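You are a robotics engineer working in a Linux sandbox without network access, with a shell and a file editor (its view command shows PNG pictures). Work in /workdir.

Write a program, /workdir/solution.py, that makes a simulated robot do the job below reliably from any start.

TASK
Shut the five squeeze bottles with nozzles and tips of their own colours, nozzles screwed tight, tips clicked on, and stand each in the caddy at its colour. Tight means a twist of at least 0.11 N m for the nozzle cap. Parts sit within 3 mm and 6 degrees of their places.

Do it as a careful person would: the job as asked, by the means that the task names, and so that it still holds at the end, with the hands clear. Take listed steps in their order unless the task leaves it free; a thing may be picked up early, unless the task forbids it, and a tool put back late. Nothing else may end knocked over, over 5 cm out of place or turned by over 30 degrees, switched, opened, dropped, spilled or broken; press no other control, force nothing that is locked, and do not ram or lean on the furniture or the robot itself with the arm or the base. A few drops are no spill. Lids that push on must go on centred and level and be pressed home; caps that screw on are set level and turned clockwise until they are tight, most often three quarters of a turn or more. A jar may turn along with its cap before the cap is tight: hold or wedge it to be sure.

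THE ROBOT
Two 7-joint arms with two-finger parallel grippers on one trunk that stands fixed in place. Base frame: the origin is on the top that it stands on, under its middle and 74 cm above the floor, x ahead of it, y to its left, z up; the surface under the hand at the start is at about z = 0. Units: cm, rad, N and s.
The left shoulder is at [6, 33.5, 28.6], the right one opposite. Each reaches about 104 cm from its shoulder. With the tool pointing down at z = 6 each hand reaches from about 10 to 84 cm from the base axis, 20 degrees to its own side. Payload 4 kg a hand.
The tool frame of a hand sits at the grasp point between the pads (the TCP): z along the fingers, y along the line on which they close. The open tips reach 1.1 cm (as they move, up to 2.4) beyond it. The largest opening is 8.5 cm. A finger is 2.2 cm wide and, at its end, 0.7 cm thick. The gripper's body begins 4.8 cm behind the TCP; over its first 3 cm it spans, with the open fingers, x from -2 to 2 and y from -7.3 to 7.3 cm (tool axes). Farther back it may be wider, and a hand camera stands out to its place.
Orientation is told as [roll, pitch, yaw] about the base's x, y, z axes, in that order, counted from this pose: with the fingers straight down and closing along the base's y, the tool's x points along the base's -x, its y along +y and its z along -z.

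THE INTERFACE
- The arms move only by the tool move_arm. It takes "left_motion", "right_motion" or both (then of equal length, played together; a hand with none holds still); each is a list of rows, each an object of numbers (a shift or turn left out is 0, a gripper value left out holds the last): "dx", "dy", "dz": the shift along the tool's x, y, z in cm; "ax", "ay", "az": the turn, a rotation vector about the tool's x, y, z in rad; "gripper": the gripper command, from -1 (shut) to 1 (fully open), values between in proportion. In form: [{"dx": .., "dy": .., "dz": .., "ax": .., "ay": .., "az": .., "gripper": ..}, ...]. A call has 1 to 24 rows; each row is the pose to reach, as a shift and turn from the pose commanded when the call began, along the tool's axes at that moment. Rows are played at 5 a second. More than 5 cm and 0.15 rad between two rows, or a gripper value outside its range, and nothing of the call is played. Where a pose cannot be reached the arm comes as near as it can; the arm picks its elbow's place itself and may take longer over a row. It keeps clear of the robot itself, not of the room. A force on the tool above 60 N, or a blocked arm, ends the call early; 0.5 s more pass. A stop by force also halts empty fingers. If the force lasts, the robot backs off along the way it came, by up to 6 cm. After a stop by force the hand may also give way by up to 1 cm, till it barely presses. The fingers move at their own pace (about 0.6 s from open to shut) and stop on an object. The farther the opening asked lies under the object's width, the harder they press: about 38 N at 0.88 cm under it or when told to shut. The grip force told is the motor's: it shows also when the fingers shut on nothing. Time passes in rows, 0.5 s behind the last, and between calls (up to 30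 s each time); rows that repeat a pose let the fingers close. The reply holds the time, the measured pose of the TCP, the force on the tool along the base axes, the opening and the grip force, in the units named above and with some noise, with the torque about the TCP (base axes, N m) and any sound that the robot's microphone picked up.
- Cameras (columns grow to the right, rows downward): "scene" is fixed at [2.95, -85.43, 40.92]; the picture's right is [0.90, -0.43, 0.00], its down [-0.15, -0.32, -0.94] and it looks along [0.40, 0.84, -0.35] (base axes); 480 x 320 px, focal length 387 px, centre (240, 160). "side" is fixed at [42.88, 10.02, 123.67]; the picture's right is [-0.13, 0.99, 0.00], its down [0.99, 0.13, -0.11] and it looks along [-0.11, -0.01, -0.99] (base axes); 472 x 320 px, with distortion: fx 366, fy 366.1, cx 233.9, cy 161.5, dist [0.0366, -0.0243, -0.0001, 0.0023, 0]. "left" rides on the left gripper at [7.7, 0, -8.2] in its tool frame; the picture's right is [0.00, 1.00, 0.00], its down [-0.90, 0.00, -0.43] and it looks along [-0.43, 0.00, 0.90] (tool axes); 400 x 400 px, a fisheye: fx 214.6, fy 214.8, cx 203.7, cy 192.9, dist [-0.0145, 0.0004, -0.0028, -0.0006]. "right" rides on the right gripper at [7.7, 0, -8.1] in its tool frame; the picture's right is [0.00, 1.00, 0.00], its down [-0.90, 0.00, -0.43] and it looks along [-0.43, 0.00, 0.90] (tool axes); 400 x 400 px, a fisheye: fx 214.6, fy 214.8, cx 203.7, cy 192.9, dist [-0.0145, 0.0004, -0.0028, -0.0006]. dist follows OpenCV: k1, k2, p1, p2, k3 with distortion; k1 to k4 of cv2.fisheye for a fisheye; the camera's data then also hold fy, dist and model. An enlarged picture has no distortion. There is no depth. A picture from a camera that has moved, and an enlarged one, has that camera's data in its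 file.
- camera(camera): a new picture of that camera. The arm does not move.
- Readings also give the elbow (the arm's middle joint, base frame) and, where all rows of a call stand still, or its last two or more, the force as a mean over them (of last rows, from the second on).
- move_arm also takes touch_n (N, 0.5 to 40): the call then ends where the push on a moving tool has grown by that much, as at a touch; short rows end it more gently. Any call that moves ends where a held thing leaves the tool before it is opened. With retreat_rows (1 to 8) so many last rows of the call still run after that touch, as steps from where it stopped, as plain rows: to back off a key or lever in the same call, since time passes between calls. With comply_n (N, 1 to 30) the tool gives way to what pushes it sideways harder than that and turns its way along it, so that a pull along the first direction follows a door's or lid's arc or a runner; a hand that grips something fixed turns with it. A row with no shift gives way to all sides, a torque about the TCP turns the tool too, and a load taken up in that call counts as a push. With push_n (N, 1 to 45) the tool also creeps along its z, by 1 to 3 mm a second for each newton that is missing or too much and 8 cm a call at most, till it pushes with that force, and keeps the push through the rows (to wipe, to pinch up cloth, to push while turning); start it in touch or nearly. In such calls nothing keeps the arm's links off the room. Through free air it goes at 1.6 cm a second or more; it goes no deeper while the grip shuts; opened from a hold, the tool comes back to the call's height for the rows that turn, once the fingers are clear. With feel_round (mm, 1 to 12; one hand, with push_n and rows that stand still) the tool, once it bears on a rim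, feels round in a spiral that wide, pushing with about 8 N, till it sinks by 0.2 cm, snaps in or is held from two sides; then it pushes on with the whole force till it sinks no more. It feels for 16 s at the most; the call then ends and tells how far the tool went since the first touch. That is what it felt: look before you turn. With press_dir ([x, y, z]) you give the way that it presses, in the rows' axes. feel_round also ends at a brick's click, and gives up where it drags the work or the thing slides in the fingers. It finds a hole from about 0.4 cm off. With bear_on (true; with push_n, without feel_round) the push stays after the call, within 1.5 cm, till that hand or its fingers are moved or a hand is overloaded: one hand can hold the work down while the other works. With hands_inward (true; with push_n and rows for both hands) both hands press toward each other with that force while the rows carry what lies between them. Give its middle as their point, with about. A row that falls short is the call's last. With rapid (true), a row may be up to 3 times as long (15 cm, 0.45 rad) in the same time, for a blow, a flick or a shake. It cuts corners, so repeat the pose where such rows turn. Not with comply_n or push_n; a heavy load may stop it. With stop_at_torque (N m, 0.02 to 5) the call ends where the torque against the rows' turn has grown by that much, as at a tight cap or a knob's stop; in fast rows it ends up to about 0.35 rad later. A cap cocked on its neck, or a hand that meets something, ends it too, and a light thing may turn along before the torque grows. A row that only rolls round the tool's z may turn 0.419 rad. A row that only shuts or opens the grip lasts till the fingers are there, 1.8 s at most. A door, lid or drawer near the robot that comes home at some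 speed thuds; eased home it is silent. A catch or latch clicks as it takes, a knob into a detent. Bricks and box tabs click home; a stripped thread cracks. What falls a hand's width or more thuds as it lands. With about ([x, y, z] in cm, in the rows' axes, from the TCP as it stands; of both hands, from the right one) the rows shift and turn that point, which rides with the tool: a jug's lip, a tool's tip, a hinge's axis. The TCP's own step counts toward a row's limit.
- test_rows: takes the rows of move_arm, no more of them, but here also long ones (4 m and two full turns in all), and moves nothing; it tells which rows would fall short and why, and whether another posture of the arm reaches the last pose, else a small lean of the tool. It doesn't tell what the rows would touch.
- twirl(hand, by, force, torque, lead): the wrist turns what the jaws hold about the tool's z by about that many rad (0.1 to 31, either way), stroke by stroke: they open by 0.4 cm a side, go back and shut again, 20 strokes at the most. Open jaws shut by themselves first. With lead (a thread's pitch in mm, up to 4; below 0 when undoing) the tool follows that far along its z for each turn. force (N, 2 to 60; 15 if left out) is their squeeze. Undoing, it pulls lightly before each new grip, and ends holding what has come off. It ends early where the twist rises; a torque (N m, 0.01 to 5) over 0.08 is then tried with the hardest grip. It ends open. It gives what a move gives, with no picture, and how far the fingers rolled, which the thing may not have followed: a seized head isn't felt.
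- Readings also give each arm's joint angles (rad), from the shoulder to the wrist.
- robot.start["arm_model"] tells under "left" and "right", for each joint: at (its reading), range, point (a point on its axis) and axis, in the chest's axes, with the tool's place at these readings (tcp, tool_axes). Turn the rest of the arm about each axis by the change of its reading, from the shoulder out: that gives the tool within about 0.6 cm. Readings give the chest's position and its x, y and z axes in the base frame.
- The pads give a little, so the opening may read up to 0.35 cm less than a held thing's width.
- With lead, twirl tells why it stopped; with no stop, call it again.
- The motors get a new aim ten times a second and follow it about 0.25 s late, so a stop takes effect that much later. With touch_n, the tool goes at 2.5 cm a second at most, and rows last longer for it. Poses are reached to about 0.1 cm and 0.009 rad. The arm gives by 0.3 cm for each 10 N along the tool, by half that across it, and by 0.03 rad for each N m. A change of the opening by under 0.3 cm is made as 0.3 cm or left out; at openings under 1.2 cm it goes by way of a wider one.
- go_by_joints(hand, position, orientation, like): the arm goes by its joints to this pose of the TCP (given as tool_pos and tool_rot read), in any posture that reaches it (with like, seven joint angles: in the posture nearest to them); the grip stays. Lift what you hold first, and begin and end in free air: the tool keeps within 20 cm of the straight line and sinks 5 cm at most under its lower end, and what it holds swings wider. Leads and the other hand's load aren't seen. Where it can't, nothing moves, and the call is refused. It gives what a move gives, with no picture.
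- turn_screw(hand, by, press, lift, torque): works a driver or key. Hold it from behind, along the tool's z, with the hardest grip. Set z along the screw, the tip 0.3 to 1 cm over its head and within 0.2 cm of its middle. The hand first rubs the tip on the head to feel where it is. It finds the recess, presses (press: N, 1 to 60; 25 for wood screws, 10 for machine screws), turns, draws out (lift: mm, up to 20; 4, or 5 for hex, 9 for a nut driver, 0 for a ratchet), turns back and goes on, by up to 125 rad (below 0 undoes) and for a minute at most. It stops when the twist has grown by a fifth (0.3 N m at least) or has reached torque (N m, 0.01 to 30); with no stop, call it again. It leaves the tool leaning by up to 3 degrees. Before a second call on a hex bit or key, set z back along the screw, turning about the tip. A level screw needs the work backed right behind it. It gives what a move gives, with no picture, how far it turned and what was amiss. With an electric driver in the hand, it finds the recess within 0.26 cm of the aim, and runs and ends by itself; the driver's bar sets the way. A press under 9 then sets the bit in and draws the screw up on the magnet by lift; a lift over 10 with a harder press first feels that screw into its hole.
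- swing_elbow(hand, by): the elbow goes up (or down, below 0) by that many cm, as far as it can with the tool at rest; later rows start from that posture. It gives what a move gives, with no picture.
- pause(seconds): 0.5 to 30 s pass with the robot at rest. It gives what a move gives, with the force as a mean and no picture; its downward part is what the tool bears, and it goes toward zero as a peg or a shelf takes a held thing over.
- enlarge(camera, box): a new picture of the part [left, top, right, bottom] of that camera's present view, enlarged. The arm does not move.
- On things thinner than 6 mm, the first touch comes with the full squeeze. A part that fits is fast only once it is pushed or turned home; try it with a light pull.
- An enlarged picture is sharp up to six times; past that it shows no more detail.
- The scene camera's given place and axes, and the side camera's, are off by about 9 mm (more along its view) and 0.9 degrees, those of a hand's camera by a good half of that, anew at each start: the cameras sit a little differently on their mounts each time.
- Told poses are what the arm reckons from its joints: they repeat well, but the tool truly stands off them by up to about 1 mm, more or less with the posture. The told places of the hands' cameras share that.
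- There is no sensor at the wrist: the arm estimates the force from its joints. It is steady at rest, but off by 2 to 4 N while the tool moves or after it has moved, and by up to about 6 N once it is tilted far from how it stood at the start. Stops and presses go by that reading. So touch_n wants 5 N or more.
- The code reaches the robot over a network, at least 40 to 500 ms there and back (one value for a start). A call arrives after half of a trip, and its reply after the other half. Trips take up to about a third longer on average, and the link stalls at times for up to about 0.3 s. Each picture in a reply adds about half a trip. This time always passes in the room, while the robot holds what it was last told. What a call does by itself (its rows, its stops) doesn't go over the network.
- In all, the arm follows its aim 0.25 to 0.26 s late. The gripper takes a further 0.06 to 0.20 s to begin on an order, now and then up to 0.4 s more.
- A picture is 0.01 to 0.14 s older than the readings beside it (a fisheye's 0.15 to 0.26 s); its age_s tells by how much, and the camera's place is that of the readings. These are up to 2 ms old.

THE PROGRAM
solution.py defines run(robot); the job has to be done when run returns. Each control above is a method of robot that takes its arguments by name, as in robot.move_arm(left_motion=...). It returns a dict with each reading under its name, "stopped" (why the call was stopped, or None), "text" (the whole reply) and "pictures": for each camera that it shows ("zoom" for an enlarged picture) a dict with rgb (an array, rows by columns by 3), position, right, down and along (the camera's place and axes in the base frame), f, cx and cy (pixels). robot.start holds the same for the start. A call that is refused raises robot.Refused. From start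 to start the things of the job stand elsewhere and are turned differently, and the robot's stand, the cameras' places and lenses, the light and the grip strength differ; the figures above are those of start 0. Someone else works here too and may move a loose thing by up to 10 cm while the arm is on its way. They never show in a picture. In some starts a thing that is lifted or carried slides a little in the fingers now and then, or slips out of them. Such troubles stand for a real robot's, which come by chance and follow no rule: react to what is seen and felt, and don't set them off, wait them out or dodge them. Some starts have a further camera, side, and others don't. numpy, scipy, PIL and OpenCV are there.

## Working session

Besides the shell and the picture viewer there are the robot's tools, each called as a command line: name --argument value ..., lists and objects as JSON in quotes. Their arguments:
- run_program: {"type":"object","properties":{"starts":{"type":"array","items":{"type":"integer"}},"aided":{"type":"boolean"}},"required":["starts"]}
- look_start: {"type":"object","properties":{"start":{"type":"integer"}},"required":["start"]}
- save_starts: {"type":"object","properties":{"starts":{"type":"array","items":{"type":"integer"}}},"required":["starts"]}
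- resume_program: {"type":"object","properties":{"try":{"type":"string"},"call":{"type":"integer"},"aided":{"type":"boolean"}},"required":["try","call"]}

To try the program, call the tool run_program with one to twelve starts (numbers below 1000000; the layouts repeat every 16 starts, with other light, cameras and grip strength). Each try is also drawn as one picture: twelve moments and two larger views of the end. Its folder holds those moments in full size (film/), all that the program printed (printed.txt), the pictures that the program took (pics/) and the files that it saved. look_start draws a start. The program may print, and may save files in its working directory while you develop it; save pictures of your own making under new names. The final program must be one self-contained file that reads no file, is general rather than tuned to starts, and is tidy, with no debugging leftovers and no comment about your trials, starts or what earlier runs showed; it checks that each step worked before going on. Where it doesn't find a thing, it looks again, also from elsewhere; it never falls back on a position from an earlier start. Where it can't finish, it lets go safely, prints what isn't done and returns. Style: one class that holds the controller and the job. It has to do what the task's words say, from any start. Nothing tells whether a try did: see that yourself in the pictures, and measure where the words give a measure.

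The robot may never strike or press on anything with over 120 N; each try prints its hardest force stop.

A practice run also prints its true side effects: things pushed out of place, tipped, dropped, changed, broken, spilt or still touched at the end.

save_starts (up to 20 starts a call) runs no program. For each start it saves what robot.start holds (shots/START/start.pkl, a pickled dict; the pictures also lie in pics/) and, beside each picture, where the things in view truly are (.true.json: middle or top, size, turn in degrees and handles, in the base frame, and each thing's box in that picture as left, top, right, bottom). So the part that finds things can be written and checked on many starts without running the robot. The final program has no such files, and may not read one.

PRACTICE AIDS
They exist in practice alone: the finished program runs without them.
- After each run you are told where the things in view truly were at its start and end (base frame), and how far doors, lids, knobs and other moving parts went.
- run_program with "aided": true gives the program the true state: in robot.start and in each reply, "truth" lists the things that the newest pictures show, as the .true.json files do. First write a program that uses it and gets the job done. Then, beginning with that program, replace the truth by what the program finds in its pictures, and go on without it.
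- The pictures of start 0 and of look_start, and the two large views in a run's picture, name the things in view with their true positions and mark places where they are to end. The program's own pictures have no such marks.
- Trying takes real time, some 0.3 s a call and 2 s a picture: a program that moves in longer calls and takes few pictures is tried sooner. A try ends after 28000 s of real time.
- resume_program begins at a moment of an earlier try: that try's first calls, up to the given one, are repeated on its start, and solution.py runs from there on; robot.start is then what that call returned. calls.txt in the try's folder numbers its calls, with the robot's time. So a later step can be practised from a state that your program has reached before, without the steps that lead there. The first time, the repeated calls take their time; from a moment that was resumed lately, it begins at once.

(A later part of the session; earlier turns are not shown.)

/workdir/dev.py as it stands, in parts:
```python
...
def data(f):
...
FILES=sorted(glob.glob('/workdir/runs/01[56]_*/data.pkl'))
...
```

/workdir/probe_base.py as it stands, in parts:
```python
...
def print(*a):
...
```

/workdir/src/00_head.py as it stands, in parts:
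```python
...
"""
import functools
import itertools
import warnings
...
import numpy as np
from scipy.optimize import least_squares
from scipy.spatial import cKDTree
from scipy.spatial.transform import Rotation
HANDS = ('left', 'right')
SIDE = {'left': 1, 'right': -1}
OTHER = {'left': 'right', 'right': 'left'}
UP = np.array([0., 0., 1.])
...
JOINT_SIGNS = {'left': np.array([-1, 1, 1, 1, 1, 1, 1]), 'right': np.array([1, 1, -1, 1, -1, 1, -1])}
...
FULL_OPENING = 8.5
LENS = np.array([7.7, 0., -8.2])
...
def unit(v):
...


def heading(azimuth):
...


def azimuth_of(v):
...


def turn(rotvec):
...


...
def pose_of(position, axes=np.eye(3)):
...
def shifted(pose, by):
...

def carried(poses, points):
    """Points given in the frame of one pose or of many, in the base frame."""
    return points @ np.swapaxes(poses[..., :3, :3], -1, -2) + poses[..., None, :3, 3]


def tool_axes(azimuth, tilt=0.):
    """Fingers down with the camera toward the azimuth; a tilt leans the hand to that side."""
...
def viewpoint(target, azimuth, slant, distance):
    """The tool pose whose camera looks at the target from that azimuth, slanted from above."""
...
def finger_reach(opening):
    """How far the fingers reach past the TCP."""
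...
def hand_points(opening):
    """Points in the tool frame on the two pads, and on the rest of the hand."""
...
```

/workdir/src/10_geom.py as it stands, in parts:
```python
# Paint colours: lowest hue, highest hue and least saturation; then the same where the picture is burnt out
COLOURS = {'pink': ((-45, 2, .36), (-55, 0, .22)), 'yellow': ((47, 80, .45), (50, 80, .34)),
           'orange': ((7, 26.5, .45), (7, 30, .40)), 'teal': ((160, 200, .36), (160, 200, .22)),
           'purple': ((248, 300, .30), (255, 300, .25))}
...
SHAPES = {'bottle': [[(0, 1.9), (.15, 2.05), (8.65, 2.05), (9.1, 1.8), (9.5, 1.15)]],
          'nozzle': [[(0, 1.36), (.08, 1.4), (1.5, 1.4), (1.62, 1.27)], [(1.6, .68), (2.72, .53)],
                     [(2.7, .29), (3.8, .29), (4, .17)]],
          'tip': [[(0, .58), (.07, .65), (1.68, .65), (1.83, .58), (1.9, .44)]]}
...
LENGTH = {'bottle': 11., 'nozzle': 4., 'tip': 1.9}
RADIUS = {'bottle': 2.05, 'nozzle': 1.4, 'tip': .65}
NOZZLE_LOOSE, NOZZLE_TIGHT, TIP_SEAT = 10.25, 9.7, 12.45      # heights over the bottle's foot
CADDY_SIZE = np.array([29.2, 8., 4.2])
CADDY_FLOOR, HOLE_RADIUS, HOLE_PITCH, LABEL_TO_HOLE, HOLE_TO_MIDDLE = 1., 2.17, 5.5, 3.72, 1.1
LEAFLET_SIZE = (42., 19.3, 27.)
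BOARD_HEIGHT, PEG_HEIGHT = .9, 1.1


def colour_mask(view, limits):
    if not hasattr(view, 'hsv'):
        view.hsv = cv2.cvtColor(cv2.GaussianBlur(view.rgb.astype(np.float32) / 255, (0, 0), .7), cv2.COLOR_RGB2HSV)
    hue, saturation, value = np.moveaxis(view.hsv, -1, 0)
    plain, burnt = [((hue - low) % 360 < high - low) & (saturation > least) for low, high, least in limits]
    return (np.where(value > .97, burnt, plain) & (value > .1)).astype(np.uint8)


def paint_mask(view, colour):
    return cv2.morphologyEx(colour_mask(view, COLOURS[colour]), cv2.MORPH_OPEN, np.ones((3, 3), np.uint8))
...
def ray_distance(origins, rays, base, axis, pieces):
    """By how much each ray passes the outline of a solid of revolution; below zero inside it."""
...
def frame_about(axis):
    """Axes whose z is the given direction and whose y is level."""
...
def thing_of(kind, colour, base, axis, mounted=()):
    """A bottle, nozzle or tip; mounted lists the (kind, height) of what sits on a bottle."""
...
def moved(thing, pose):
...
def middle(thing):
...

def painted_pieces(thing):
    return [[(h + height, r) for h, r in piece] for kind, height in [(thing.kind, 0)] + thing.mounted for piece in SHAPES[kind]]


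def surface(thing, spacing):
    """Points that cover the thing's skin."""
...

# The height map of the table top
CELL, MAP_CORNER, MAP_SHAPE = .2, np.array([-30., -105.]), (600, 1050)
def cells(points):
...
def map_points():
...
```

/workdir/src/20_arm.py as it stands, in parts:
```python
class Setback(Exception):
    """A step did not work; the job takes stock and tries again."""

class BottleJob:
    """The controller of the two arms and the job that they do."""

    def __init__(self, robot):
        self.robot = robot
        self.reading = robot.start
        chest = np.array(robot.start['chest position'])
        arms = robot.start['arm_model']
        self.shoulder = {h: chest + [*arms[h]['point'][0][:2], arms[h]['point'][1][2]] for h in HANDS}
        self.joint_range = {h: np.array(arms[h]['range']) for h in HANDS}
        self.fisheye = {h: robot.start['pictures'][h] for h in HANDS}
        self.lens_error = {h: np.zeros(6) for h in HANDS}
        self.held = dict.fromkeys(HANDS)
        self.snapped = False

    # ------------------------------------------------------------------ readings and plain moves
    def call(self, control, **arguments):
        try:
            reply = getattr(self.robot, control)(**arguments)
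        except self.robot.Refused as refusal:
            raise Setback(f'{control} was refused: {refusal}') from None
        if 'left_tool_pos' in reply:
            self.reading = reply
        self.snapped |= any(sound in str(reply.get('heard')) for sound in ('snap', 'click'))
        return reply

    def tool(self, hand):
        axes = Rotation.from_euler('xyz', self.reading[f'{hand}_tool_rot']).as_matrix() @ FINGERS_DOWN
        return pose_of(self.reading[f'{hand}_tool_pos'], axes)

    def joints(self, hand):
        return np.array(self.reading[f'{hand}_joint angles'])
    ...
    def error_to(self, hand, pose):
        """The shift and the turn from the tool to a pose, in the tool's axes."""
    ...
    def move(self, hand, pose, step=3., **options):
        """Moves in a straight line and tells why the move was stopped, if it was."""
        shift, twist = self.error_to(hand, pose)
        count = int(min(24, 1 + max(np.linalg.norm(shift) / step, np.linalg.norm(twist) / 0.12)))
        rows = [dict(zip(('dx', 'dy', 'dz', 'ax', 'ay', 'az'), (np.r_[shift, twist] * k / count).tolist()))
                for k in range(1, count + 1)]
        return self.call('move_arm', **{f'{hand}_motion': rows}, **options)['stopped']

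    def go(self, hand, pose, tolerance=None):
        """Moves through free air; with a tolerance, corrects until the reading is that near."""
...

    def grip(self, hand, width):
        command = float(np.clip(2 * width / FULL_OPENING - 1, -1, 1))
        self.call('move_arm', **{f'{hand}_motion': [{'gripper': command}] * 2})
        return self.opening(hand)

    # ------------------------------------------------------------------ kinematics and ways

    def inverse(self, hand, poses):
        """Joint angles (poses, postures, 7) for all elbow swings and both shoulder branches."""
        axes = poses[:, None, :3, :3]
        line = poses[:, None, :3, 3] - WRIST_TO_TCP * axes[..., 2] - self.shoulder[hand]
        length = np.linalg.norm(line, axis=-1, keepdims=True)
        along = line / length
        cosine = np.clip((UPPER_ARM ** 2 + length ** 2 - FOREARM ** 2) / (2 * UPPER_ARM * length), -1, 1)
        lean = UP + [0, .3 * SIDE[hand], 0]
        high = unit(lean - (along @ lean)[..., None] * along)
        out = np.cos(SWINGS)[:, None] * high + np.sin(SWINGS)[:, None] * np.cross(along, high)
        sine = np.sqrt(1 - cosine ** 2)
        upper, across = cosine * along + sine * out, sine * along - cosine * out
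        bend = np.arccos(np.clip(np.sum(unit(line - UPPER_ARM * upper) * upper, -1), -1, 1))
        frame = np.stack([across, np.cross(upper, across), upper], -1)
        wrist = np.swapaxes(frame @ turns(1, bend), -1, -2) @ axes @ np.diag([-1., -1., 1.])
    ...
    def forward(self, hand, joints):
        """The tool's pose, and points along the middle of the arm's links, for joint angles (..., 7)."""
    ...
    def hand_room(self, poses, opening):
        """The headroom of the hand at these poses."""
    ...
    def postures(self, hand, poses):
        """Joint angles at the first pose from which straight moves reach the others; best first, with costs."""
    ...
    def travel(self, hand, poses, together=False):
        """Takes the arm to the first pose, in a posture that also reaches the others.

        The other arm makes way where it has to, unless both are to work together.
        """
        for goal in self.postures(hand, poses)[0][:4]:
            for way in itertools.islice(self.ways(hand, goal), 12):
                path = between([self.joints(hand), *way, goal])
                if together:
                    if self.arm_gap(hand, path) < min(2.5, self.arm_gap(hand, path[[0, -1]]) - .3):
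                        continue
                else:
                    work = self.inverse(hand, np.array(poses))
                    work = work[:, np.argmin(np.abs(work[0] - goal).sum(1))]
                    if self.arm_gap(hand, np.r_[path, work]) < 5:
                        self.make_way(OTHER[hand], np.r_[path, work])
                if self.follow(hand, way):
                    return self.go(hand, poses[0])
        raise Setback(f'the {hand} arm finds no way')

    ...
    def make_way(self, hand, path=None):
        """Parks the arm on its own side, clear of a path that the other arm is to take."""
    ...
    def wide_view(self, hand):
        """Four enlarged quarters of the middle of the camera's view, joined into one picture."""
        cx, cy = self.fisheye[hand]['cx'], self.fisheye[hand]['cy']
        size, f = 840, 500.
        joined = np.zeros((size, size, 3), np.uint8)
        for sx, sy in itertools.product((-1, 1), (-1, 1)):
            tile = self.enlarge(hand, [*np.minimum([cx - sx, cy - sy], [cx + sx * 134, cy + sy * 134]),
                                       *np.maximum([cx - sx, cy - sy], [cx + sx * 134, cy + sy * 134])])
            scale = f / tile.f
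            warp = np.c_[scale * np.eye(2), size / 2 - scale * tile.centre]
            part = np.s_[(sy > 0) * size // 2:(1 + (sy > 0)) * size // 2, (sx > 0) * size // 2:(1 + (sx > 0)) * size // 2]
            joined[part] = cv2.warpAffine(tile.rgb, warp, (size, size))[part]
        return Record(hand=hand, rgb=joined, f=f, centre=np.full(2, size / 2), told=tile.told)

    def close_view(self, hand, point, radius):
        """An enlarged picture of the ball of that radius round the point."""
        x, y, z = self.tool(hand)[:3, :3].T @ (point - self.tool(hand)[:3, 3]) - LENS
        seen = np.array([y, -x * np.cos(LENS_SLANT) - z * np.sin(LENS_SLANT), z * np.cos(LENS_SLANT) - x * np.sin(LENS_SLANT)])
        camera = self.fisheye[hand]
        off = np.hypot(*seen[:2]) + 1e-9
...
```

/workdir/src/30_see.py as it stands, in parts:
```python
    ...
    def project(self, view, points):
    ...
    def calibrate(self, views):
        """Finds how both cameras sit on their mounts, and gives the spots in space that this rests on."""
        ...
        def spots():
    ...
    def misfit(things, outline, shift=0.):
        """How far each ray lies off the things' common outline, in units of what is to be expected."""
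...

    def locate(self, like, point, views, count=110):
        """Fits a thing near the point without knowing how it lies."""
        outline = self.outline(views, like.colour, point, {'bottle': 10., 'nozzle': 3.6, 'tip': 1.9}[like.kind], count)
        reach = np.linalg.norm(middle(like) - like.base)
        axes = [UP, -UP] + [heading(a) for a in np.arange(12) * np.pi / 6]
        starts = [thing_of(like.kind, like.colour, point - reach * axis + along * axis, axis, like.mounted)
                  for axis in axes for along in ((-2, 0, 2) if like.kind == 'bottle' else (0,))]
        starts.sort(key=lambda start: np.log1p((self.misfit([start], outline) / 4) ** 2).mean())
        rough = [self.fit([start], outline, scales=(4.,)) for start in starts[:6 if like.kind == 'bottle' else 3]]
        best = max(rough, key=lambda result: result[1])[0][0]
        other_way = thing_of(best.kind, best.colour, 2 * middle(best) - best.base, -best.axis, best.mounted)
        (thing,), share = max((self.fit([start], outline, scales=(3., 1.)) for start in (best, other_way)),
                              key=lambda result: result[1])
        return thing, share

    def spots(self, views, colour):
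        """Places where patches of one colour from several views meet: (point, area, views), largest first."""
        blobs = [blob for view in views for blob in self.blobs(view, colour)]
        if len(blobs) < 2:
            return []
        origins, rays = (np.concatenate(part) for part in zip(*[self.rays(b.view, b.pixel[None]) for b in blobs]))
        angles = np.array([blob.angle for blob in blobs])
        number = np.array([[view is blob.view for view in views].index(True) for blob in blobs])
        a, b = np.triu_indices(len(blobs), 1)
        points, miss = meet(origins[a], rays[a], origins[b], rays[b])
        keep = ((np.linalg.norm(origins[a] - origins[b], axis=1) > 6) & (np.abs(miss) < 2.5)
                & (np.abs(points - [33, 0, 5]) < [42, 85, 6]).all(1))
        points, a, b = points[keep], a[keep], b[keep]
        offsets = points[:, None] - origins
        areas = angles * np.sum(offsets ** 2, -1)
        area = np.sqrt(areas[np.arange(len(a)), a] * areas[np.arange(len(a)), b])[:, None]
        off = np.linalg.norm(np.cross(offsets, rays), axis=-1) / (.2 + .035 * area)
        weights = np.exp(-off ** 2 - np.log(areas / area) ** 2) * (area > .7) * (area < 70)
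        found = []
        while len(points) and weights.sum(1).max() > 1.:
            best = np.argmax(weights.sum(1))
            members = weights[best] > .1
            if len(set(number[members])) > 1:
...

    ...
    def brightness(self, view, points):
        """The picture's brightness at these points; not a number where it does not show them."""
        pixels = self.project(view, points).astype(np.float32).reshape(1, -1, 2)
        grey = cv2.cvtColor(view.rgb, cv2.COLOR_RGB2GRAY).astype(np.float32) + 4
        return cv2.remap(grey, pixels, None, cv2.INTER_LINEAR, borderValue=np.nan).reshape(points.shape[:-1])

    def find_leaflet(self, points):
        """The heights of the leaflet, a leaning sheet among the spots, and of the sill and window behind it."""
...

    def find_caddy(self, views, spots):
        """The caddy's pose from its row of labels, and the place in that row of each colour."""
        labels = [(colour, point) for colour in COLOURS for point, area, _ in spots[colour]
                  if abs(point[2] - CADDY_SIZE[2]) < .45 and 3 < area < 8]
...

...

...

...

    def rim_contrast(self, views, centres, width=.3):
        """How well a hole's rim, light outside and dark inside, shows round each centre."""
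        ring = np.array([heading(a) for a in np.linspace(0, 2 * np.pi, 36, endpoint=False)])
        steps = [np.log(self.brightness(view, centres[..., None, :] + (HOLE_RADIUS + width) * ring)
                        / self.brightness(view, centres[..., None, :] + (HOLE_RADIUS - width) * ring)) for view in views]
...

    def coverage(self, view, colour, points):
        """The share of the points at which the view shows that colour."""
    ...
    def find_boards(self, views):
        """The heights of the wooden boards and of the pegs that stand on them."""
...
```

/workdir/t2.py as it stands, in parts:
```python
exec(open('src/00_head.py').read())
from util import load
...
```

View /workdir/v/a.png

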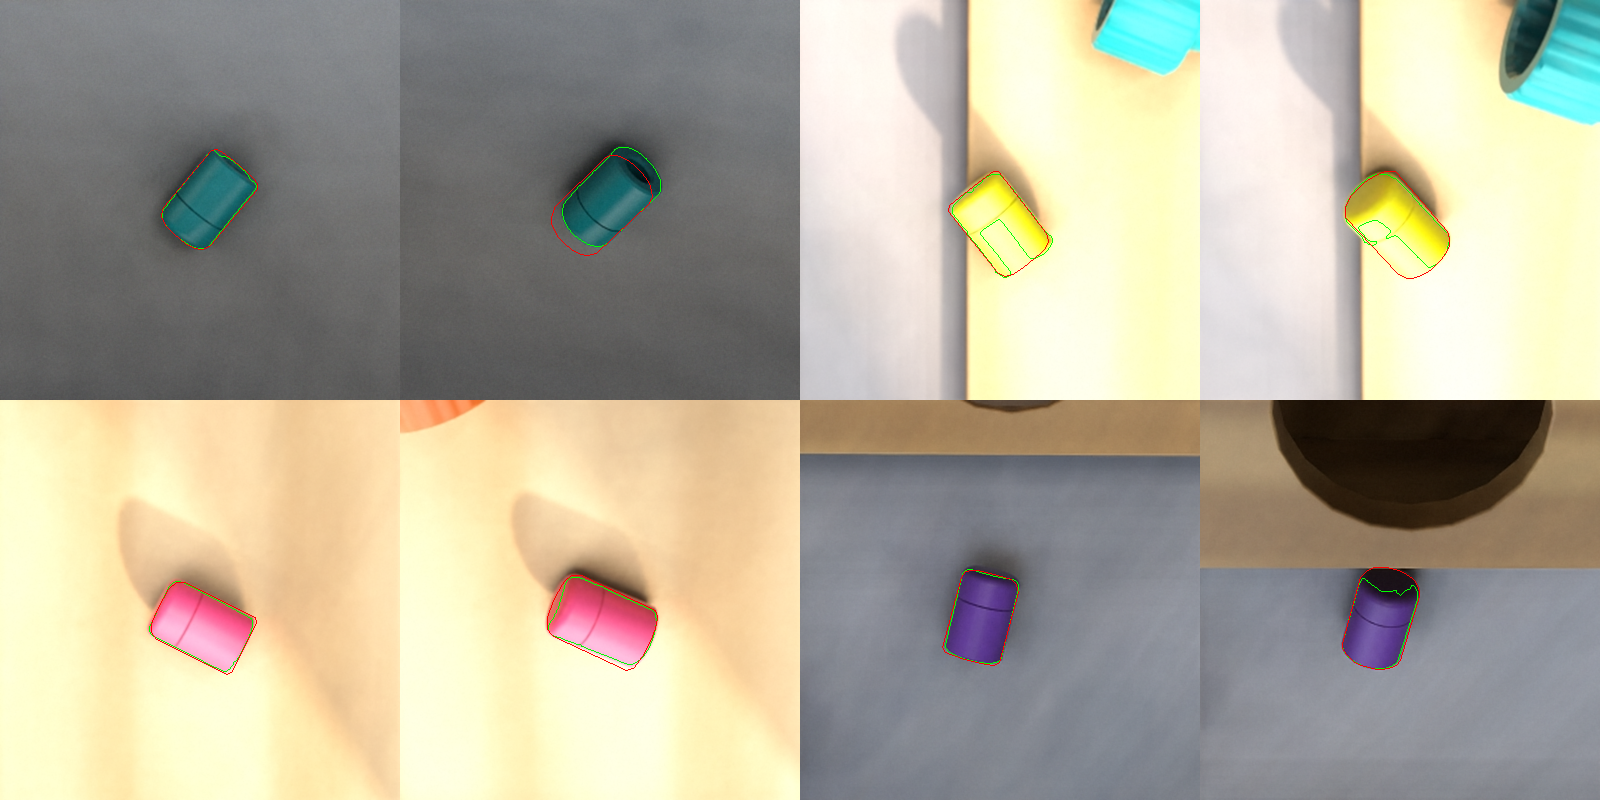

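```bash
cd /workdir && cat > t11.py <<'E'
from dev import *
j,W,C,T=data(FILES[3])
P=map_points(); H=np.full(MAP_SHAPE,13,'f4')
for h in HANDS: H[np.linalg.norm(P-j.shoulder[h][:2],axis=-1)<5.2]=34
H[np.linalg.norm(P,axis=-1)<7]=60; H=np.maximum(H,np.clip((P[...,0]-46)*1.73,0,27)*(np.abs(P[...,1]-10)<32)).astype('f4'); H[P[...,0]>75]=150
j.heights=H; j.swollen={}
def best(h,poses):
    j.joints=lambda hand: np.zeros(7)*np.nan
    Q=j.inverse(h,np.array(poses)); j.joints=lambda hand: Q[0]
    q,c=j.postures(h,poses)
    if not len(q) or j.hand_room(np.array(poses),3.).min()<0: return None
    return q[0],c[0]
for x,y in ((33,-4),(34,-12),(38,-14),(30,-14),(36,-20),(36,4)):
    foot=np.array([x,y,20.]); print('foot',foot)
    for name,h,dz,tilt in (('L','left',4,-90),('Rtop','right',12,-90),('Rbelow','right',12,90),('R45top','right',12,-45),('R45bel','right',12,45)):
        out=[]
        for az in range(-180,180,15):
            A=tool_axes(np.radians(az+(180 if tilt>0 else 0)),np.radians(tilt)); T=pose_of(foot+UP*dz-A[:,2]*1.5,A)
            r=best(h,[T,shifted(T,UP*6) if h=='right' else shifted(T,-A[:,2]*6)])
            if r: out.append('%d:%.1f(q7 %.1f)'%(az,r[1],r[0][6]) if name=='L' else '%d:%.1f'%(az,r[1]))
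        print('  ',name,' '.join(out))
E
python t11.py
```

```text
foot [33. -4. 20.]
   L -105:0.5(q7 2.7) -90:1.1(q7 -3.0)
   Rtop 90:1.1 105:0.0 120:0.0 135:0.0
   Rbelow 90:1.0 105:0.0 120:0.0 135:0.0
   R45top -60:0.9 -45:0.5 -30:0.4 15:0.0 30:0.4 45:0.6 60:0.7 75:0.2 90:0.0 105:0.0 120:0.0 135:0.0 150:0.2 165:1.1
   R45bel -60:0.9 -45:0.5 -30:0.4 15:0.0 30:0.4 45:0.6 60:0.7 75:0.2 90:0.0 105:0.0 120:0.0 135:0.0 150:0.2 165:1.1
foot [ 34. -12.  20.]
   L -105:1.0(q7 2.9) -90:0.8(q7 -2.9) 15:1.0(q7 -2.0)
   Rtop 90:0.6 105:0.0 120:0.0 135:0.2 150:1.0
   Rbelow 90:0.6 105:0.0 120:0.0 135:0.2 150:1.0
   R45top -75:0.9 -60:0.4 -45:0.0 -30:0.0 -15:0.0 0:0.2 15:0.6 30:0.8 45:0.9 60:0.6 75:0.1 90:0.0 105:0.0 120:0.0 135:0.0 150:0.6
   R45bel -75:0.9 -60:0.4 -45:0.0 -30:0.0 -15:0.0 0:0.2 15:0.6 30:0.8 45:0.9 60:0.6 75:0.1 90:0.0 105:0.0 120:0.0 135:0.0 150:0.6
foot [ 38. -14.  20.]
   L -105:0.4(q7 2.7) -90:1.2(q7 -2.8)
   Rtop -45:1.0 75:1.1 90:0.1 105:0.0 120:0.0 135:0.5 150:1.6
   Rbelow -45:1.0 75:1.1 90:0.1 105:0.0 120:0.0 135:0.5 150:1.6
   R45top -90:1.4 -75:0.7 -60:0.2 -45:0.0 -30:0.0 -15:0.0 0:0.2 15:0.5 30:0.7 45:0.7 60:0.3 75:0.0 90:0.0 105:0.0 120:0.0 135:0.2 150:1.0
   R45bel -90:1.4 -75:0.7 -60:0.2 -45:0.0 -30:0.0 -15:0.0 0:0.2 15:0.5 30:0.7 45:0.7 60:0.3 75:0.0 90:0.0 105:0.0 120:0.0 135:0.2 150:1.0
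foot [ 30. -14.  20.]
   L -120:0.1(q7 2.7) 15:0.6(q7 -2.1)
   Rtop 90:1.0 105:0.1 120:0.0 135:0.2 150:0.7
   Rbelow 90:1.0 105:0.1 120:0.0 135:0.2 150:0.7
   R45top -75:0.8 -60:0.4 -45:0.3 0:0.4 15:0.7 30:1.0 45:1.0 60:0.8 75:0.4 90:0.0 105:0.0 120:0.0 135:0.0 150:0.4 165:1.0
   R45bel -75:0.8 -60:0.4 -45:0.3 0:0.4 15:0.7 30:1.0 45:1.0 60:0.8 75:0.4 90:0.0 105:0.0 120:0.0 135:0.0 150:0.4 165:1.0
foot [ 36. -20.  20.]
   L -105:0.6(q7 2.8) -90:0.6(q7 -2.7) 0:1.5(q7 -1.9)
   Rtop -45:0.8 75:0.9 90:0.0 105:0.0 120:0.2 135:0.8 150:1.9
   Rbelow -45:0.8 75:0.9 90:0.0 105:0.0 120:0.2 135:0.8 150:1.9
   R45top -105:1.7 -90:0.9 -75:0.3 -60:0.0 -45:0.0 -30:0.0 -15:0.2 0:0.6 15:0.9 30:0.9 45:0.7 60:0.3 75:0.0 90:0.0 105:0.0 120:0.0 135:0.4 150:1.1
   R45bel -105:1.7 -90:0.9 -75:0.3 -60:0.0 -45:0.0 -30:0.0 -15:0.2 0:0.6 15:0.9 30:0.9 45:0.7 60:0.3 75:0.0 90:0.0 105:0.0 120:0.0 135:0.4 150:1.1
foot [36.  4. 20.]
   L -105:0.2(q7 2.6) -90:1.8(q7 2.8)
   Rtop 90:1.1 105:0.0 120:0.0
   Rbelow 90:0.6 105:0.0 120:0.0
   R45top -45:0.9 -30:0.0 -15:0.0 0:0.0 15:0.0 30:0.0 45:0.0 60:0.3 75:0.1 90:0.0 105:0.0 120:0.0 135:0.0 150:0.4
   R45bel -45:0.9 -30:0.0 -15:0.0 0:0.0 15:0.0 30:0.0 45:0.0 60:0.3 75:0.1 90:0.0 105:0.0 120:0.0 135:0.0 150:0.4
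```

```bash
cd /workdir && grep -l twirl runs/*/calls.txt; for r in $(grep -l twirl runs/*/calls.txt | tail -2); do d=$(dirname $r); echo == $d; grep -n -i "twirl\|push_n" $r | cut -c1-260 | head -12; grep -i "twirl\|twist\|rolled" $d/printed.txt | cut -c1-330 | head -14; done; ls runs/014_start0 runs/013_start0
```

```text
runs/008_start0/calls.txt
runs/009_start0/calls.txt
runs/010_start0/calls.txt
runs/011_start0/calls.txt
runs/012_start0/calls.txt
runs/013_start0/calls.txt
runs/014_start0/calls.txt
== runs/013_start0
67:67 155.5 s twirl
68:68 167.2 s twirl
69:69 178.6 s twirl
70:70 190.4 s twirl
71:71 202.2 s twirl
74:74 214.9 s twirl
75:75 234.8 s twirl
== runs/014_start0
67:67 155.5 s twirl
68:68 167.2 s twirl
69:69 178.6 s twirl
70:70 190.4 s twirl
71:71 202.2 s twirl
74:74 214.9 s twirl
75:75 234.8 s twirl
runs/013_start0:
calls.txt
film
film.png
log.txt
pics
pics.pkl
printed.txt
solution.py

runs/014_start0:
calls.txt
film
film.png
log.txt
pics
printed.txt
solution.py
```

```bash
cd /workdir && for d in 008 009; do echo == $d; sed -n '/^def run/,$p' runs/${d}_start0/solution.py | cut -c1-220 | head -40; cat runs/${d}_start0/printed.txt | cut -c1-250 | head -30; done
```

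```text
== 008
def run(robot):
    s=P(robot)
    S=np.array([24.1,-12.15,0.9])
    s.go('right',grip=4,hold=2)
    s.go('right',S+12.45*Z)
    s.go('right',grip=0,hold=3); s.tr(S)
    M=np.array([33,-4,18.])
    s.go('right',S+30*Z,step=3); s.q('right')
    R=tool(np.radians(0)); q=ik('right',M+12.45*Z,R); print('like',q)
    s.joints('right',M+12.45*Z,R,q); s.q('right'); s.tr(M)
    Rl=tool(np.radians(-105),np.pi/2,flip=True); pl=M+4*Z-0.3*Rl[:,2]
    q=ik('left',pl-9*Rl[:,2],Rl); print('like',q)
    s.go('left',grip=7)
    s.joints('left',pl-9*Rl[:,2],Rl,q); s.q('left')
    s.cam('left'); s.cam('scene')
    s.go('left',pl,step=2,hold=1); s.q('left'); s.tr(M)
    s.cam('left'); s.cam('scene'); s.cam('side')
    s.go('left',grip=0,hold=3); s.tr(M); s.show('r','right')
    s.call('twirl','right',hand='right',by=8,lead=3,torque=0.06); s.tr(M); s.q('right'); s.show('l','left')
    s.call('twirl','right',hand='right',by=3,lead=3,torque=0.11); s.tr(M); s.show('l','left')
    s.call('twirl','right',hand='right',by=3,lead=3,torque=0.15); s.tr(M); s.show('l','left')
    s.call('twirl','right',hand='right',by=3,lead=3,torque=0.2); s.tr(M); s.show('l','left')
    s.call('twirl','right',hand='right',by=3,lead=3,torque=0.3); s.tr(M); s.show('l','left')
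    s.zoom('left',M+11*Z,70)
    s.call('twirl','right',hand='right',by=3,lead=3,torque=0.45); s.tr(M); s.show('l','left')
    s.call('twirl','right',hand='right',by=3,lead=3,torque=0.8); s.tr(M); s.show('l','left')
    s.zoom('left',M+11*Z,70)
== 009
def run(robot):
    s=P(robot)
    M=np.array([33,-4,18.3]); top=M+13.7*Z
    s.go('right',s.cmd['right'][0]+10*Z)
    s.go('right',[45,-28,35],grip=3)
    u=dirv(5); c=np.array([56.0,-24.0,0.65]); O=c-0.95*u
    R=tool(np.radians(185))
    g=O+1.5*u+(2.4+0.15-0.65)*Z
    q=ik('right',g+20*Z,R); print(q)
    s.joints('right',g+20*Z,R,q); s.q('right')
    s.go('right',g+5*Z,hold=1)
    s.zoom('right',c,34); s.near('tip cap',c)
    s.go('right',g,step=1,hold=2)
    s.go('right',grip=0,hold=1); s.tr(c)
    p,Rm=pose(s.last,'right'); Ot=Rm.T@(O-p); ut=Rm.T@u; print('in hand',Ot,ut)
    s.go('right',g+25*Z)
    s.zoom('right',pose(s.last,'right')[0]-1.5*Z,34); s.near('tip cap',g+22*Z)
    s.go('right',[42,-24,38])
    Rp=tool(np.radians(105),np.pi/2,flip=True)
    p=top+3*Z-Rp@Ot-Rp[:,2]*8
    q=ik('right',p,Rp); print(q)
    s.joints('right',p,Rp,q); s.q('right')
    s.go('right',top+2*Z-Rp@Ot,hold=2,step=2)
    s.zoom('right',top+1*Z,50); s.zoom('left',top+1*Z,50); s.tr(M)
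    for off in (0.45,0.35,0.25,-0.45,-0.35,-0.25):
        d=Rp[:,2]*off
        s.go('right',top+0.4*Z-Rp@Ot+d,hold=2); s.tr(M)
        s.go('right',top-0.6*Z-Rp@Ot+d,step=0.1,touch_n=6,tag=f'off {off}'); s.tr(M)
        s.go('right',top+0.4*Z-Rp@Ot+d)
    s.go('right',top+0.4*Z-Rp@Ot,hold=2); s.tr(M)
    s.zoom('right',top+1*Z,50); s.zoom('left',top+1*Z,50)
    for k in range(12):
        s.go('right',top-(0.5+0.12*k)*Z-Rp@Ot,hold=1,tag='press'); s.tr(M)
    s.zoom('right',top+1*Z,50); s.zoom('left',top+1*Z,50)
```

```bash
cd /workdir && python - <<'E'
s=open('src/00_head.py').read()
s=s.replace("from scipy.optimize import least_squares\n","from scipy.ndimage import map_coordinates\nfrom scipy.optimize import least_squares\n")
s=s.replace("import functools\n","import collections\nimport functools\n")
s=s.replace('''def carried(poses''','''def backed(pose, by):
    return shifted(pose, -by * pose[:3, 2])


def carried(poses''')
open('src/00_head.py','w').write(s)

s=open('src/10_geom.py').read()
s=s.replace("NOZZLE_LOOSE, NOZZLE_TIGHT, TIP_SEAT = 10.25, 9.7, 12.45      # heights over the bottle's foot\n",
"""PICTURE_AREA = {'bottle': (9, 70), 'nozzle': (3.3, 13), 'tip': (.9, 4.6)}
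TIP_SEAM = 1.22

# What can sit on a bottle, with its height over the bottle's foot
LOOSE_NOZZLE, TIGHT_NOZZLE = ('nozzle', 10.25), ('nozzle', 9.7)
LOOSE_TIP, CLICKED_TIP = ('tip', 12.55), ('tip', 12.45)

# The furniture
""")
s=s.replace('''BOARD_HEIGHT, PEG_HEIGHT = .9, 1.1
''','''BOARD_HEIGHT, PEG_HEIGHT = .9, 1.1

# Where the left hand holds a bottle in the air for the right one to work on
HOLD_HEIGHT = 4.8
WORK_FOOT = np.array([31., -10., 20.])
HOLD_POSE = backed(pose_of(WORK_FOOT + HOLD_HEIGHT * UP, tool_axes(np.radians(-115), -np.pi / 2)), .5)
TIGHTENING_TORQUE = .22

# What the left camera looks at in a survey (x, y), from which azimuth and how slanted; the right one mirrors it
SURVEY = [(54, 12, 180, 28), (59, 36, -175, 30), (42, 56, -150, 18), (24, 56, -115, 14),
          (10, 52, -60, 12), (20, 18, -60, 12), (28, 12, 170, 10)]
''')
s=s.replace('''def painted_pieces(thing):''','''def reversed_thing(thing):
    return thing_of(thing.kind, thing.colour, 2 * middle(thing) - thing.base, -thing.axis, thing.mounted)


def taken_apart(bottle):
    """The bare bottle and each part that sits on it."""
    return [thing_of(kind, bottle.colour, bottle.base + height * bottle.axis, bottle.axis)
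            for kind, height in [('bottle', 0)] + bottle.mounted]


def stands(thing):
    return abs(thing.axis[2]) > .8


def key_of(thing):
    return thing.kind, thing.colour


def painted_pieces(thing):''')
s=s.replace('''# The height map of the table top''','''def lowest(thing):
    """The height of the thing's lowest point."""
    return thing.base[2] + min(h * thing.axis[2] - r * np.hypot(*thing.axis[:2]) for piece in painted_pieces(thing) for h, r in piece)


def off_axis(point, thing):
    """Where a point lies along the thing's axis, and its offset from that axis."""
    along = (point - thing.base) @ thing.axis
    return along, point - thing.base - along * thing.axis


def angle_between(a, b):
    return np.arccos(np.clip(a @ b, -1, 1))


def turn_between(a, b):
    """The least turn that takes one direction into another."""
    return turn(unit(np.cross(a, b) + 1e-12) * angle_between(a, b))


# The height map of the table top''')
open('src/10_geom.py','w').write(s)

s=open('src/20_arm.py').read()
s=s.replace('''        self.held = dict.fromkeys(HANDS)
        self.snapped = False
''','''        self.held = dict.fromkeys(HANDS)        # each hand's load, in its tool frame
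        self.grip_width = {}
        self.at_work = False                    # whether the left hand holds its bottle ready for the right one
        self.things = {}                        # what lies on the table, by kind and colour
        self.lost = set()
        self.misses = []                        # places where a closer look or a grasp found nothing
        self.caddy = self.furniture = self.heights = self.swollen = None
        self.surveys = 0
        self.snapped = False
''')
s=s.replace('''        self.snapped |= any(sound in str(reply.get('heard')) for sound in ('snap', 'click'))
        return reply
''','''        self.snapped |= any(sound in str(reply.get('heard')) for sound in ('snap', 'click'))
        for hand in HANDS:
            if self.held[hand] and self.opening(hand) < self.grip_width[hand] - .7:
                thing = self.let_go(hand)
                self.lost.add(key_of(thing))
                raise Setback(f'the {thing.colour} {thing.kind} slipped out of the {hand} hand')
        return reply
''')
s=s.replace('''    def grip(self, hand, width):''','''    def feel(self, hand, pose, step=.3):
        """Moves gently until the pose or a touch, and tells how far from the pose it ends."""
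        self.move(hand, pose, step, touch_n=8)
        return np.linalg.norm(self.error_to(hand, pose)[0])

    def grip(self, hand, width):''')
s=s.replace('''        return self.opening(hand)

    # ---''','''        return self.opening(hand)

    def load(self, hand):
        """What the hand holds, in the base frame."""
        return moved(self.held[hand], self.tool(hand))

    def take_hold(self, hand, thing):
        self.held[hand] = moved(thing, np.linalg.inv(self.tool(hand)))
        self.grip_width[hand] = self.opening(hand)

    def let_go(self, hand):
        """Counts the hand's load among the things on the table again."""
        thing = self.things[key_of(self.held[hand])] = self.load(hand)
        self.held[hand] = None
        self.at_work &= hand != 'left'
        return thing

    # ---''')
s=s.replace('''        for goal in self.postures(hand, poses)[0][:4]:
''','''        shift, twist = self.error_to(hand, poses[0])
        for goal in self.postures(hand, poses)[0][:4]:
            if np.hypot(*shift[:2]) < 2.5 and np.linalg.norm(twist) < .3 and np.abs(goal - self.joints(hand)).max() < .8:
                return self.go(hand, poses[0])
''')
s=s.replace('''        cx, cy = self.fisheye[hand]['cx'], self.fisheye[hand]['cy']
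        size''','''        self.call('pause', seconds=.5)
        cx, cy = self.fisheye[hand]['cx'], self.fisheye[hand]['cy']
        size''')
s=s.replace('''        x, y, z = self.tool(hand)[:3, :3].T @''','''        self.call('pause', seconds=.5)
        x, y, z = self.tool(hand)[:3, :3].T @''')
open('src/20_arm.py','w').write(s)

s=open('src/30_see.py').read()
s=s.replace('''        pixels = self.project(view, points).astype(np.float32).reshape(1, -1, 2)
        grey = cv2.cvtColor(view.rgb, cv2.COLOR_RGB2GRAY).astype(np.float32) + 4
        return cv2.remap(grey, pixels, None, cv2.INTER_LINEAR, borderValue=np.nan).reshape(points.shape[:-1])
''','''        grey = cv2.cvtColor(view.rgb, cv2.COLOR_RGB2GRAY).astype(np.float32) + 4
        return map_coordinates(grey, np.moveaxis(self.project(view, points), -1, 0)[::-1], order=1, cval=np.nan)
''')
a=s.index("    def locate(self"); b=s.index("    def spots(self")
s=s[:a]+'''    def locate(self, like, point, views, count=110):
        """Fits a thing near the point without knowing how it lies."""
        bottle = like.kind == 'bottle'
        outline = self.outline(views, like.colour, point, {'bottle': 11., 'nozzle': 3.6, 'tip': 1.9}[like.kind], count)
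        reach = np.linalg.norm(middle(like) - like.base)
        axes = [heading(a) for a in np.arange(12) * np.pi / 6] + ([UP] if bottle else [UP, -UP])
        starts = [thing_of(like.kind, like.colour, point - reach * axis + along * axis, axis, like.mounted)
                  for axis in axes for along in ((-2, 0, 2) if bottle else (0,))]
        starts.sort(key=lambda start: np.log1p((self.misfit([start], outline) / 4) ** 2).mean())
        rough = [self.fit([start], outline, scales=(4.,)) for start in starts[:6 if bottle else 3]]
        best = max(rough, key=lambda result: result[1])[0][0]
        ways = [way for way in (best, reversed_thing(best)) if not bottle or way.axis[2] > -.6]
        (thing,), share = max((self.fit([way], outline, scales=(3., 1.)) for way in ways), key=lambda result: result[1])
        return self.right_way_round(thing, views), share

    def right_way_round(self, thing, views):
        """Tells a tip's ends apart by the seam near the closed one and the hole in the open one."""
        if thing.kind != 'tip':
            return thing
        heights, angles = np.arange(.33, 1.58, .025), np.linspace(-.9, .9, 9)
        ring = np.array([heading(a) for a in np.arange(12) * np.pi / 6]) @ frame_about(thing.axis).T
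        evidence = []
        for view in views:
            eye = unit(self.camera(view)[:3, 3] - middle(thing))
            facing = eye @ thing.axis
            front = unit(eye - facing * thing.axis)
            arc = RADIUS['tip'] * (np.outer(np.cos(angles), front) + np.outer(np.sin(angles), np.cross(thing.axis, front)))
            shade = np.log(self.brightness(view, thing.base + heights[:, None, None] * thing.axis + arc)).mean(1)
            groove = np.minimum(shade[:-10], shade[10:]) - shade[5:-5]
            seam, mirrored = (groove[np.abs(heights[5:-5] - h) < .17].max() for h in (TIP_SEAM, LENGTH['tip'] - TIP_SEAM))
            end = thing.base + (facing > 0) * LENGTH['tip'] * thing.axis
            hole = np.log(self.brightness(view, end + .45 * ring) / self.brightness(view, end + .1 * ring)).mean()
            evidence.append(seam - mirrored - np.sign(facing) * max(0, abs(facing) - .5) * (min(hole, .6) - .15))
        return thing if np.nansum(evidence) >= 0 else reversed_thing(thing)

'''+s[b:]
open('src/30_see.py','w').write(s)
E
cat > src/35_stock.py <<'E'

    # ------------------------------------------------------------------ taking stock

    def redraw(self, without=None):
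        """Draws the height map anew from all that is known."""
        self.heights, self.swollen = self.furniture.astype(np.float32), {}
        if self.caddy:
            self.heights[self.on_caddy(map_points())] = CADDY_SIZE[2]
        for key, thing in self.things.items():
            if key != without and key not in self.lost:
                points = surface(thing, .18)
                np.maximum.at(self.heights, cells(points), points[:, 2])

    def on_caddy(self, points):
        inside = (points[..., :2] - self.caddy.pose[:2, 3]) @ self.caddy.pose[:2, :2]
        return (np.abs(inside) < CADDY_SIZE[:2] / 2).all(-1)

    def pillars(self):
        """The heights of the robot's own stand."""
        def within(centre, radius):
            return np.linalg.norm(map_points() - centre[:2], axis=-1) < radius
        return np.maximum(60 * within(np.zeros(2), 7), 34 * np.any([within(self.shoulder[hand], 5) for hand in HANDS], 0))

    def look_from(self, hand, pose):
        """A list of the wide view from that pose, empty if the arm cannot get there."""
        if self.hand_room(pose, FULL_OPENING) < 2 or not len(self.postures(hand, [pose])[0]):
            return []
        try:
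            self.travel(hand, [pose])
        except NoWay:
            return []
        return [self.wide_view(hand)]

    def survey(self):
        """Wide views of the whole table by the free hands, from somewhat different places each time."""
        shift = np.sin(np.array([2., 4., 5.]) * self.surveys) * [4, 6, 25]
        self.surveys += 1
        views = []
        for hand in ('right', 'left'):
            if not self.held[hand]:
                self.grip(hand, FULL_OPENING)
                for *place, slant in SURVEY:
                    x, y, azimuth = (place + shift) * [1, SIDE[hand], SIDE[hand]]
                    views += self.look_from(hand, viewpoint(np.array([x, y, 0]), np.radians(azimuth), np.radians(slant), 42 + slant / 4.5))
        return views

    def look_around(self, point, slant=20, distance=42):
        """Wide views of a place from three sides, by the free hand that is nearer."""
        free = [hand for hand in HANDS if not self.held[hand]]
        if not free:
            return []
        hand = min(free, key=lambda h: np.linalg.norm(point - self.shoulder[h]))
        self.grip(hand, FULL_OPENING)
        views, sides = [], []
        while len(views) < 3:
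            options = []
            for azimuth in np.arange(12) * np.pi / 6:
                pose = viewpoint(point, azimuth, np.radians(slant), distance)
                costs = self.postures(hand, [pose])[1]
                if len(costs) and all(heading(azimuth) @ heading(side) < .6 for side in sides):
                    options.append((costs[0], azimuth, pose))
            if not options:
                break
            _, azimuth, pose = min(options, key=lambda option: option[0])
            sides.append(azimuth)
            views += self.look_from(hand, pose)
        return views

    def first_look(self):
        """Calibrates the cameras and finds the furniture and the things of the job."""
        self.furniture = np.maximum(self.pillars(), np.interp(map_points()[..., 0], [50, 60, 75, 76], [14, 28, 28, 150]))
        self.redraw()
        views = []
        for attempts_left in (2, 1, 0):
            views += self.survey()
            try:
                leaflet = self.find_leaflet(self.calibrate(views))
                self.caddy = self.find_caddy(views)
                break
            except Setback:
                if not attempts_left:
                    raise
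        self.things = {(kind, colour): thing_of(kind, colour, WORK_FOOT, UP) for kind in SHAPES for colour in COLOURS}
        self.lost = set(self.things)
        self.furniture = np.max([self.pillars(), leaflet, self.find_boards(views)], 0)
        self.update(views)

    def support(self, thing):
        """The height of the surface that the thing rests on."""
        levels = [0, BOARD_HEIGHT]
        if self.on_caddy(middle(thing)):
            levels = [CADDY_FLOOR, CADDY_SIZE[2]] + ([] if stands(thing) else levels)
        return min(levels, key=lambda level: abs(level - lowest(thing)))

    def settled(self, thing, views, support):
        """The thing brought to rest on its support, along the line on which the views see it."""
        axis = thing.axis
        if abs(axis[2]) > .97:
            axis = UP * np.sign(axis[2])
        elif abs(axis[2]) < .1:
            axis = heading(azimuth_of(axis))
        level = thing_of(thing.kind, thing.colour, thing.base, axis, thing.mounted)
        level.base += middle(thing) - middle(level)
        sight = np.sum([unit(self.camera(view)[:3, 3] - middle(thing)) for view in views], 0)
        level.base += sight / sight[2] * (support - lowest(level))
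        return level

    def shown(self, thing, views):
        """The largest share of the thing at which one of the views shows its colour."""
        points = surface(thing, RADIUS[thing.kind] / 2)
        return max((self.coverage(view, thing.colour, points) for view in views), default=0)

    def find(self, like, views):
        """The likeliest place of a thing in these views, and how well it fits there."""
        larger = [self.things[key] for key in [(kind, like.colour) for kind in SHAPES if RADIUS[kind] > RADIUS[like.kind]]
                  if key in self.things and key not in self.lost]
        larger += [self.load(hand) for hand in HANDS if self.held[hand]]
        low, high = PICTURE_AREA[like.kind]
        best = None, 0.
        for point, area, seen_in in self.spots(views, like.colour):
            if not low < area < high or (like.kind != 'bottle' and point[2] > 6.5):
                continue
            try:
                thing, share = self.locate(like, point, views, 50)
            except Setback:
                continue
            gap = abs(lowest(thing) - self.support(thing))
            if gap > .55 or any(np.linalg.norm(surface(other, .5) - middle(thing), axis=1).min() < .5 for other in larger):
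                continue
            score = (share + .25 * (like.kind == 'bottle') - .3 * gap - max(0, .6 - self.shown(thing, views))
                     - .15 * sum(key == key_of(like) and np.linalg.norm(at - middle(thing)) < 1.5 for key, at in self.misses))
            if score > best[1]:
                best = self.settled(thing, seen_in, self.support(thing)), score
        return best

    def update(self, views):
        """Looks in the views for all that is lost, or is not seen where it should be."""
        for kind, colour in itertools.product(SHAPES, COLOURS):
            key = kind, colour
            if key in self.things and (key in self.lost or self.shown(self.things[key], views) < .35):
                thing, score = self.find(self.things[key], views)
                if score > (.35 if key in self.lost else .6):
                    self.things[key] = thing
                    if key in self.lost and thing.mounted and thing.mounted[-1] in (LOOSE_NOZZLE, LOOSE_TIP):
                        if self.shown(taken_apart(thing)[-1], views) < .75:
                            self.part_fell_off(thing, thing.base)
                    self.lost.discard(key)
        self.redraw()

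    def part_fell_off(self, bottle, where):
        kind, _ = bottle.mounted.pop()
        self.things[kind, bottle.colour] = thing_of(kind, bottle.colour, where, UP)
        self.lost.add((kind, bottle.colour))

    def search(self, key):
        """Finds a thing again: round the place where it last was, then all over the table."""
        self.lost.add(key)
        self.update(self.look_around(middle(self.things[key]) * [1, 1, 0]))
        if key in self.lost:
            self.update(self.survey())
        if key in self.lost:
            raise OutOfReach(f'the {key[1]} {key[0]} was not found')

    def examine(self, thing, views):
        """The thing as close views show it, or None if it is not about where it should be."""
        reach = {'bottle': 12., 'nozzle': 4., 'tip': 2.2}[thing.kind]
        try:
            outline = self.outline(views, thing.colour, middle(thing), reach, 160)
        except Setback:
            return None
        ways = [thing] + [reversed_thing(thing)] * (thing.kind != 'tip' and not stands(thing))
        (seen,), share = max((self.fit([way], outline, leeway=(.7, .25)) for way in ways), key=lambda result: result[1])
        if share < (.2 if thing.kind == 'bottle' else .4) or self.shown(seen, views) < .4:
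            return None
        seen = self.settled(self.right_way_round(seen, views), views, self.support(thing))
        near = np.linalg.norm(middle(seen) - middle(thing)) < (1.8 if thing.kind == 'bottle' else 1.)
        return seen if near else None

    def stations(self, radius):
        """Free and flat places on the table, the handiest first."""
        steps = cv2.morphologyEx(self.heights, cv2.MORPH_GRADIENT, np.ones((3, 3), np.uint8)) > 0
        flat, low = (CELL * cv2.distanceTransform(np.uint8(~mask), cv2.DIST_L2, 5)
                     for mask in (steps | (self.heights > 1), self.heights > 6))
        places = np.array([(x, y, 0.) for x in np.arange(15, 47) for y in np.arange(-30, 47)])
        at = cells(places)
        places[:, 2] = self.heights[at]
        cost = (np.linalg.norm(places - [27, -4, 0], axis=1) / 25 + .3 * np.maximum(0, radius + 2.5 - flat[at])
                + .2 * np.maximum(0, 11 - low[at]) + 100 * (flat[at] < radius))
        chosen = []
        while len(chosen) < 8 and cost.min() < 100:
            chosen.append((places[cost.argmin()], cost.min()))
            cost[np.linalg.norm(places - chosen[-1][0], axis=1) < 7] = 100
        return chosen
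E
cat > src/40_hand.py <<'E'

    # ------------------------------------------------------------------ picking up and putting down

    @staticmethod
    def pinch(point, axes, bite, width):
        """The tool pose that has the point between its pads, a bite over their lowest corner."""
        up, reach = axes[2] * [1, 0, 1], finger_reach(width)
        line = np.array([-1.1 * np.sign(up[0]), 0, reach]) + bite * up + np.outer(np.linspace(-4, 4, 161), [up[2], 0, -up[0]])
        on_pad = (np.abs(line[:, 0]) <= 1.1) & (line[:, 2] <= reach)
        return pose_of(point - axes @ line[on_pad].mean(0), axes)

    def from_top(self, thing, azimuth, tilt=0.):
        """The pose and width of a grasp on a standing thing; a bottle with a tight nozzle is taken by that."""
        if thing.kind != 'bottle':
            radius, height, bite = RADIUS[thing.kind], .9, .7
            if thing.axis[2] < 0:
                height = .85 if thing.kind == 'nozzle' else 1.
                bite = 1. if thing.kind == 'nozzle' else .7
        elif TIGHT_NOZZLE in thing.mounted:
            radius, height, bite = RADIUS['nozzle'], 10.7, .7
        else:
            radius, height, bite = RADIUS['bottle'], 8., .5 if thing.mounted else 1.4
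        axes = turn_between(UP, thing.axis * np.sign(thing.axis[2])) @ tool_axes(azimuth, tilt)
        return self.pinch(thing.base + height * thing.axis, axes, bite, 2 * radius), 2 * radius

    def grasps(self, thing):
        """Ways to take the thing, as (pose, width, cost)."""
        if stands(thing):
            for azimuth, tilt in itertools.product(np.arange(24) * np.pi / 12, (0, -22, 22, -45, 45)):
                yield *self.from_top(thing, azimuth, np.radians(tilt)), abs(tilt) / 25
            return
        radius, support = RADIUS[thing.kind], self.support(thing)
        holds = {'bottle': (7.4, 5, 2.5), 'nozzle': (.9, 1.3, .5), 'tip': (1.15, 1.55, .7, 1.95)}[thing.kind]
        for (rank, hold), side, tilt, shallow in itertools.product(enumerate(holds), (0, 1), range(-45, 46, 15), (0, 1)):
            point = thing.base + hold * thing.axis
            bite = .3 if shallow else min(point[2] - support - .2, 1.8)
            axes = tool_axes(azimuth_of(thing.axis) + side * np.pi, np.radians(tilt))
            if bite > .25:
                yield self.pinch(point, axes, bite, 2 * radius), 2 * radius, abs(tilt) / 45 + .35 * rank + 1.5 * shallow + .3 * side
        if thing.kind == 'tip':
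            for side, tilt, aside in itertools.product((-1, 1), range(-45, 46, 15), (0, -.5, .5, -.9, .9)):
                azimuth = azimuth_of(thing.axis) + side * np.pi / 2
                yield (self.pinch(middle(thing) + aside * heading(azimuth), tool_axes(azimuth, np.radians(tilt)), .45, LENGTH['tip']),
                       LENGTH['tip'], 1.5 + abs(tilt) / 45 + abs(aside))

    def choose_grasp(self, hands, thing, suits):
        """The best grasp that is clear, within reach and suits what is to follow; None if there is none."""
        self.redraw(without=key_of(thing))
        options = []
        for pose, width, cost in self.grasps(thing):
            path = np.array([backed(pose, by) for by in (0, 1, 2.5, 5, 8, 12)])
            gaps = list(itertools.takewhile(lambda gap: self.hand_room(path, width + 2 * gap).min() > 0, (0, .3, .5, .75, 1.1)))
            if len(gaps) < 2:
                continue
            cost += 1.5 * (1.1 - gaps[-1]) + 2 * sum(np.abs(pose - tried).max() < .35 for tried in self.failed_grasps)
            poses = [backed(pose, 12), backed(pose, 5), pose, shifted(pose, 10 * UP)]
            for hand in hands:
                for reach in self.postures(hand, poses)[1][:1]:
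                    options.append(Record(hand=hand, pose=pose, poses=poses, width=width, cost=cost + reach,
                                          opening=width + 2 * np.clip(gaps[-1] - .2, .3, .8)))
        options.sort(key=lambda option: option.cost)
        verdicts = {}
        for option in options:
            held = moved(thing, np.linalg.inv(option.pose))
            manner = option.hand, *np.round(np.r_[held.axis, held.base], 1)
            if manner not in verdicts:
                verdicts[manner] = suits(option.hand, held)
            if verdicts[manner]:
                self.redraw()
                return option
        self.redraw()
        return None

    def approach(self, hands, key, suits):
        """Brings a hand over the thing and looks at it until the grasp is sure; None if no grasp suits."""
        for _ in range(7):
            if key in self.lost:
                self.search(key)
            thing = self.things[key]
            grasp = self.choose_grasp(hands, thing, suits)
            if not grasp:
                return None
            hand, radius = grasp.hand, {'bottle': 10, 'nozzle': 4.5, 'tip': 3.5}[thing.kind]
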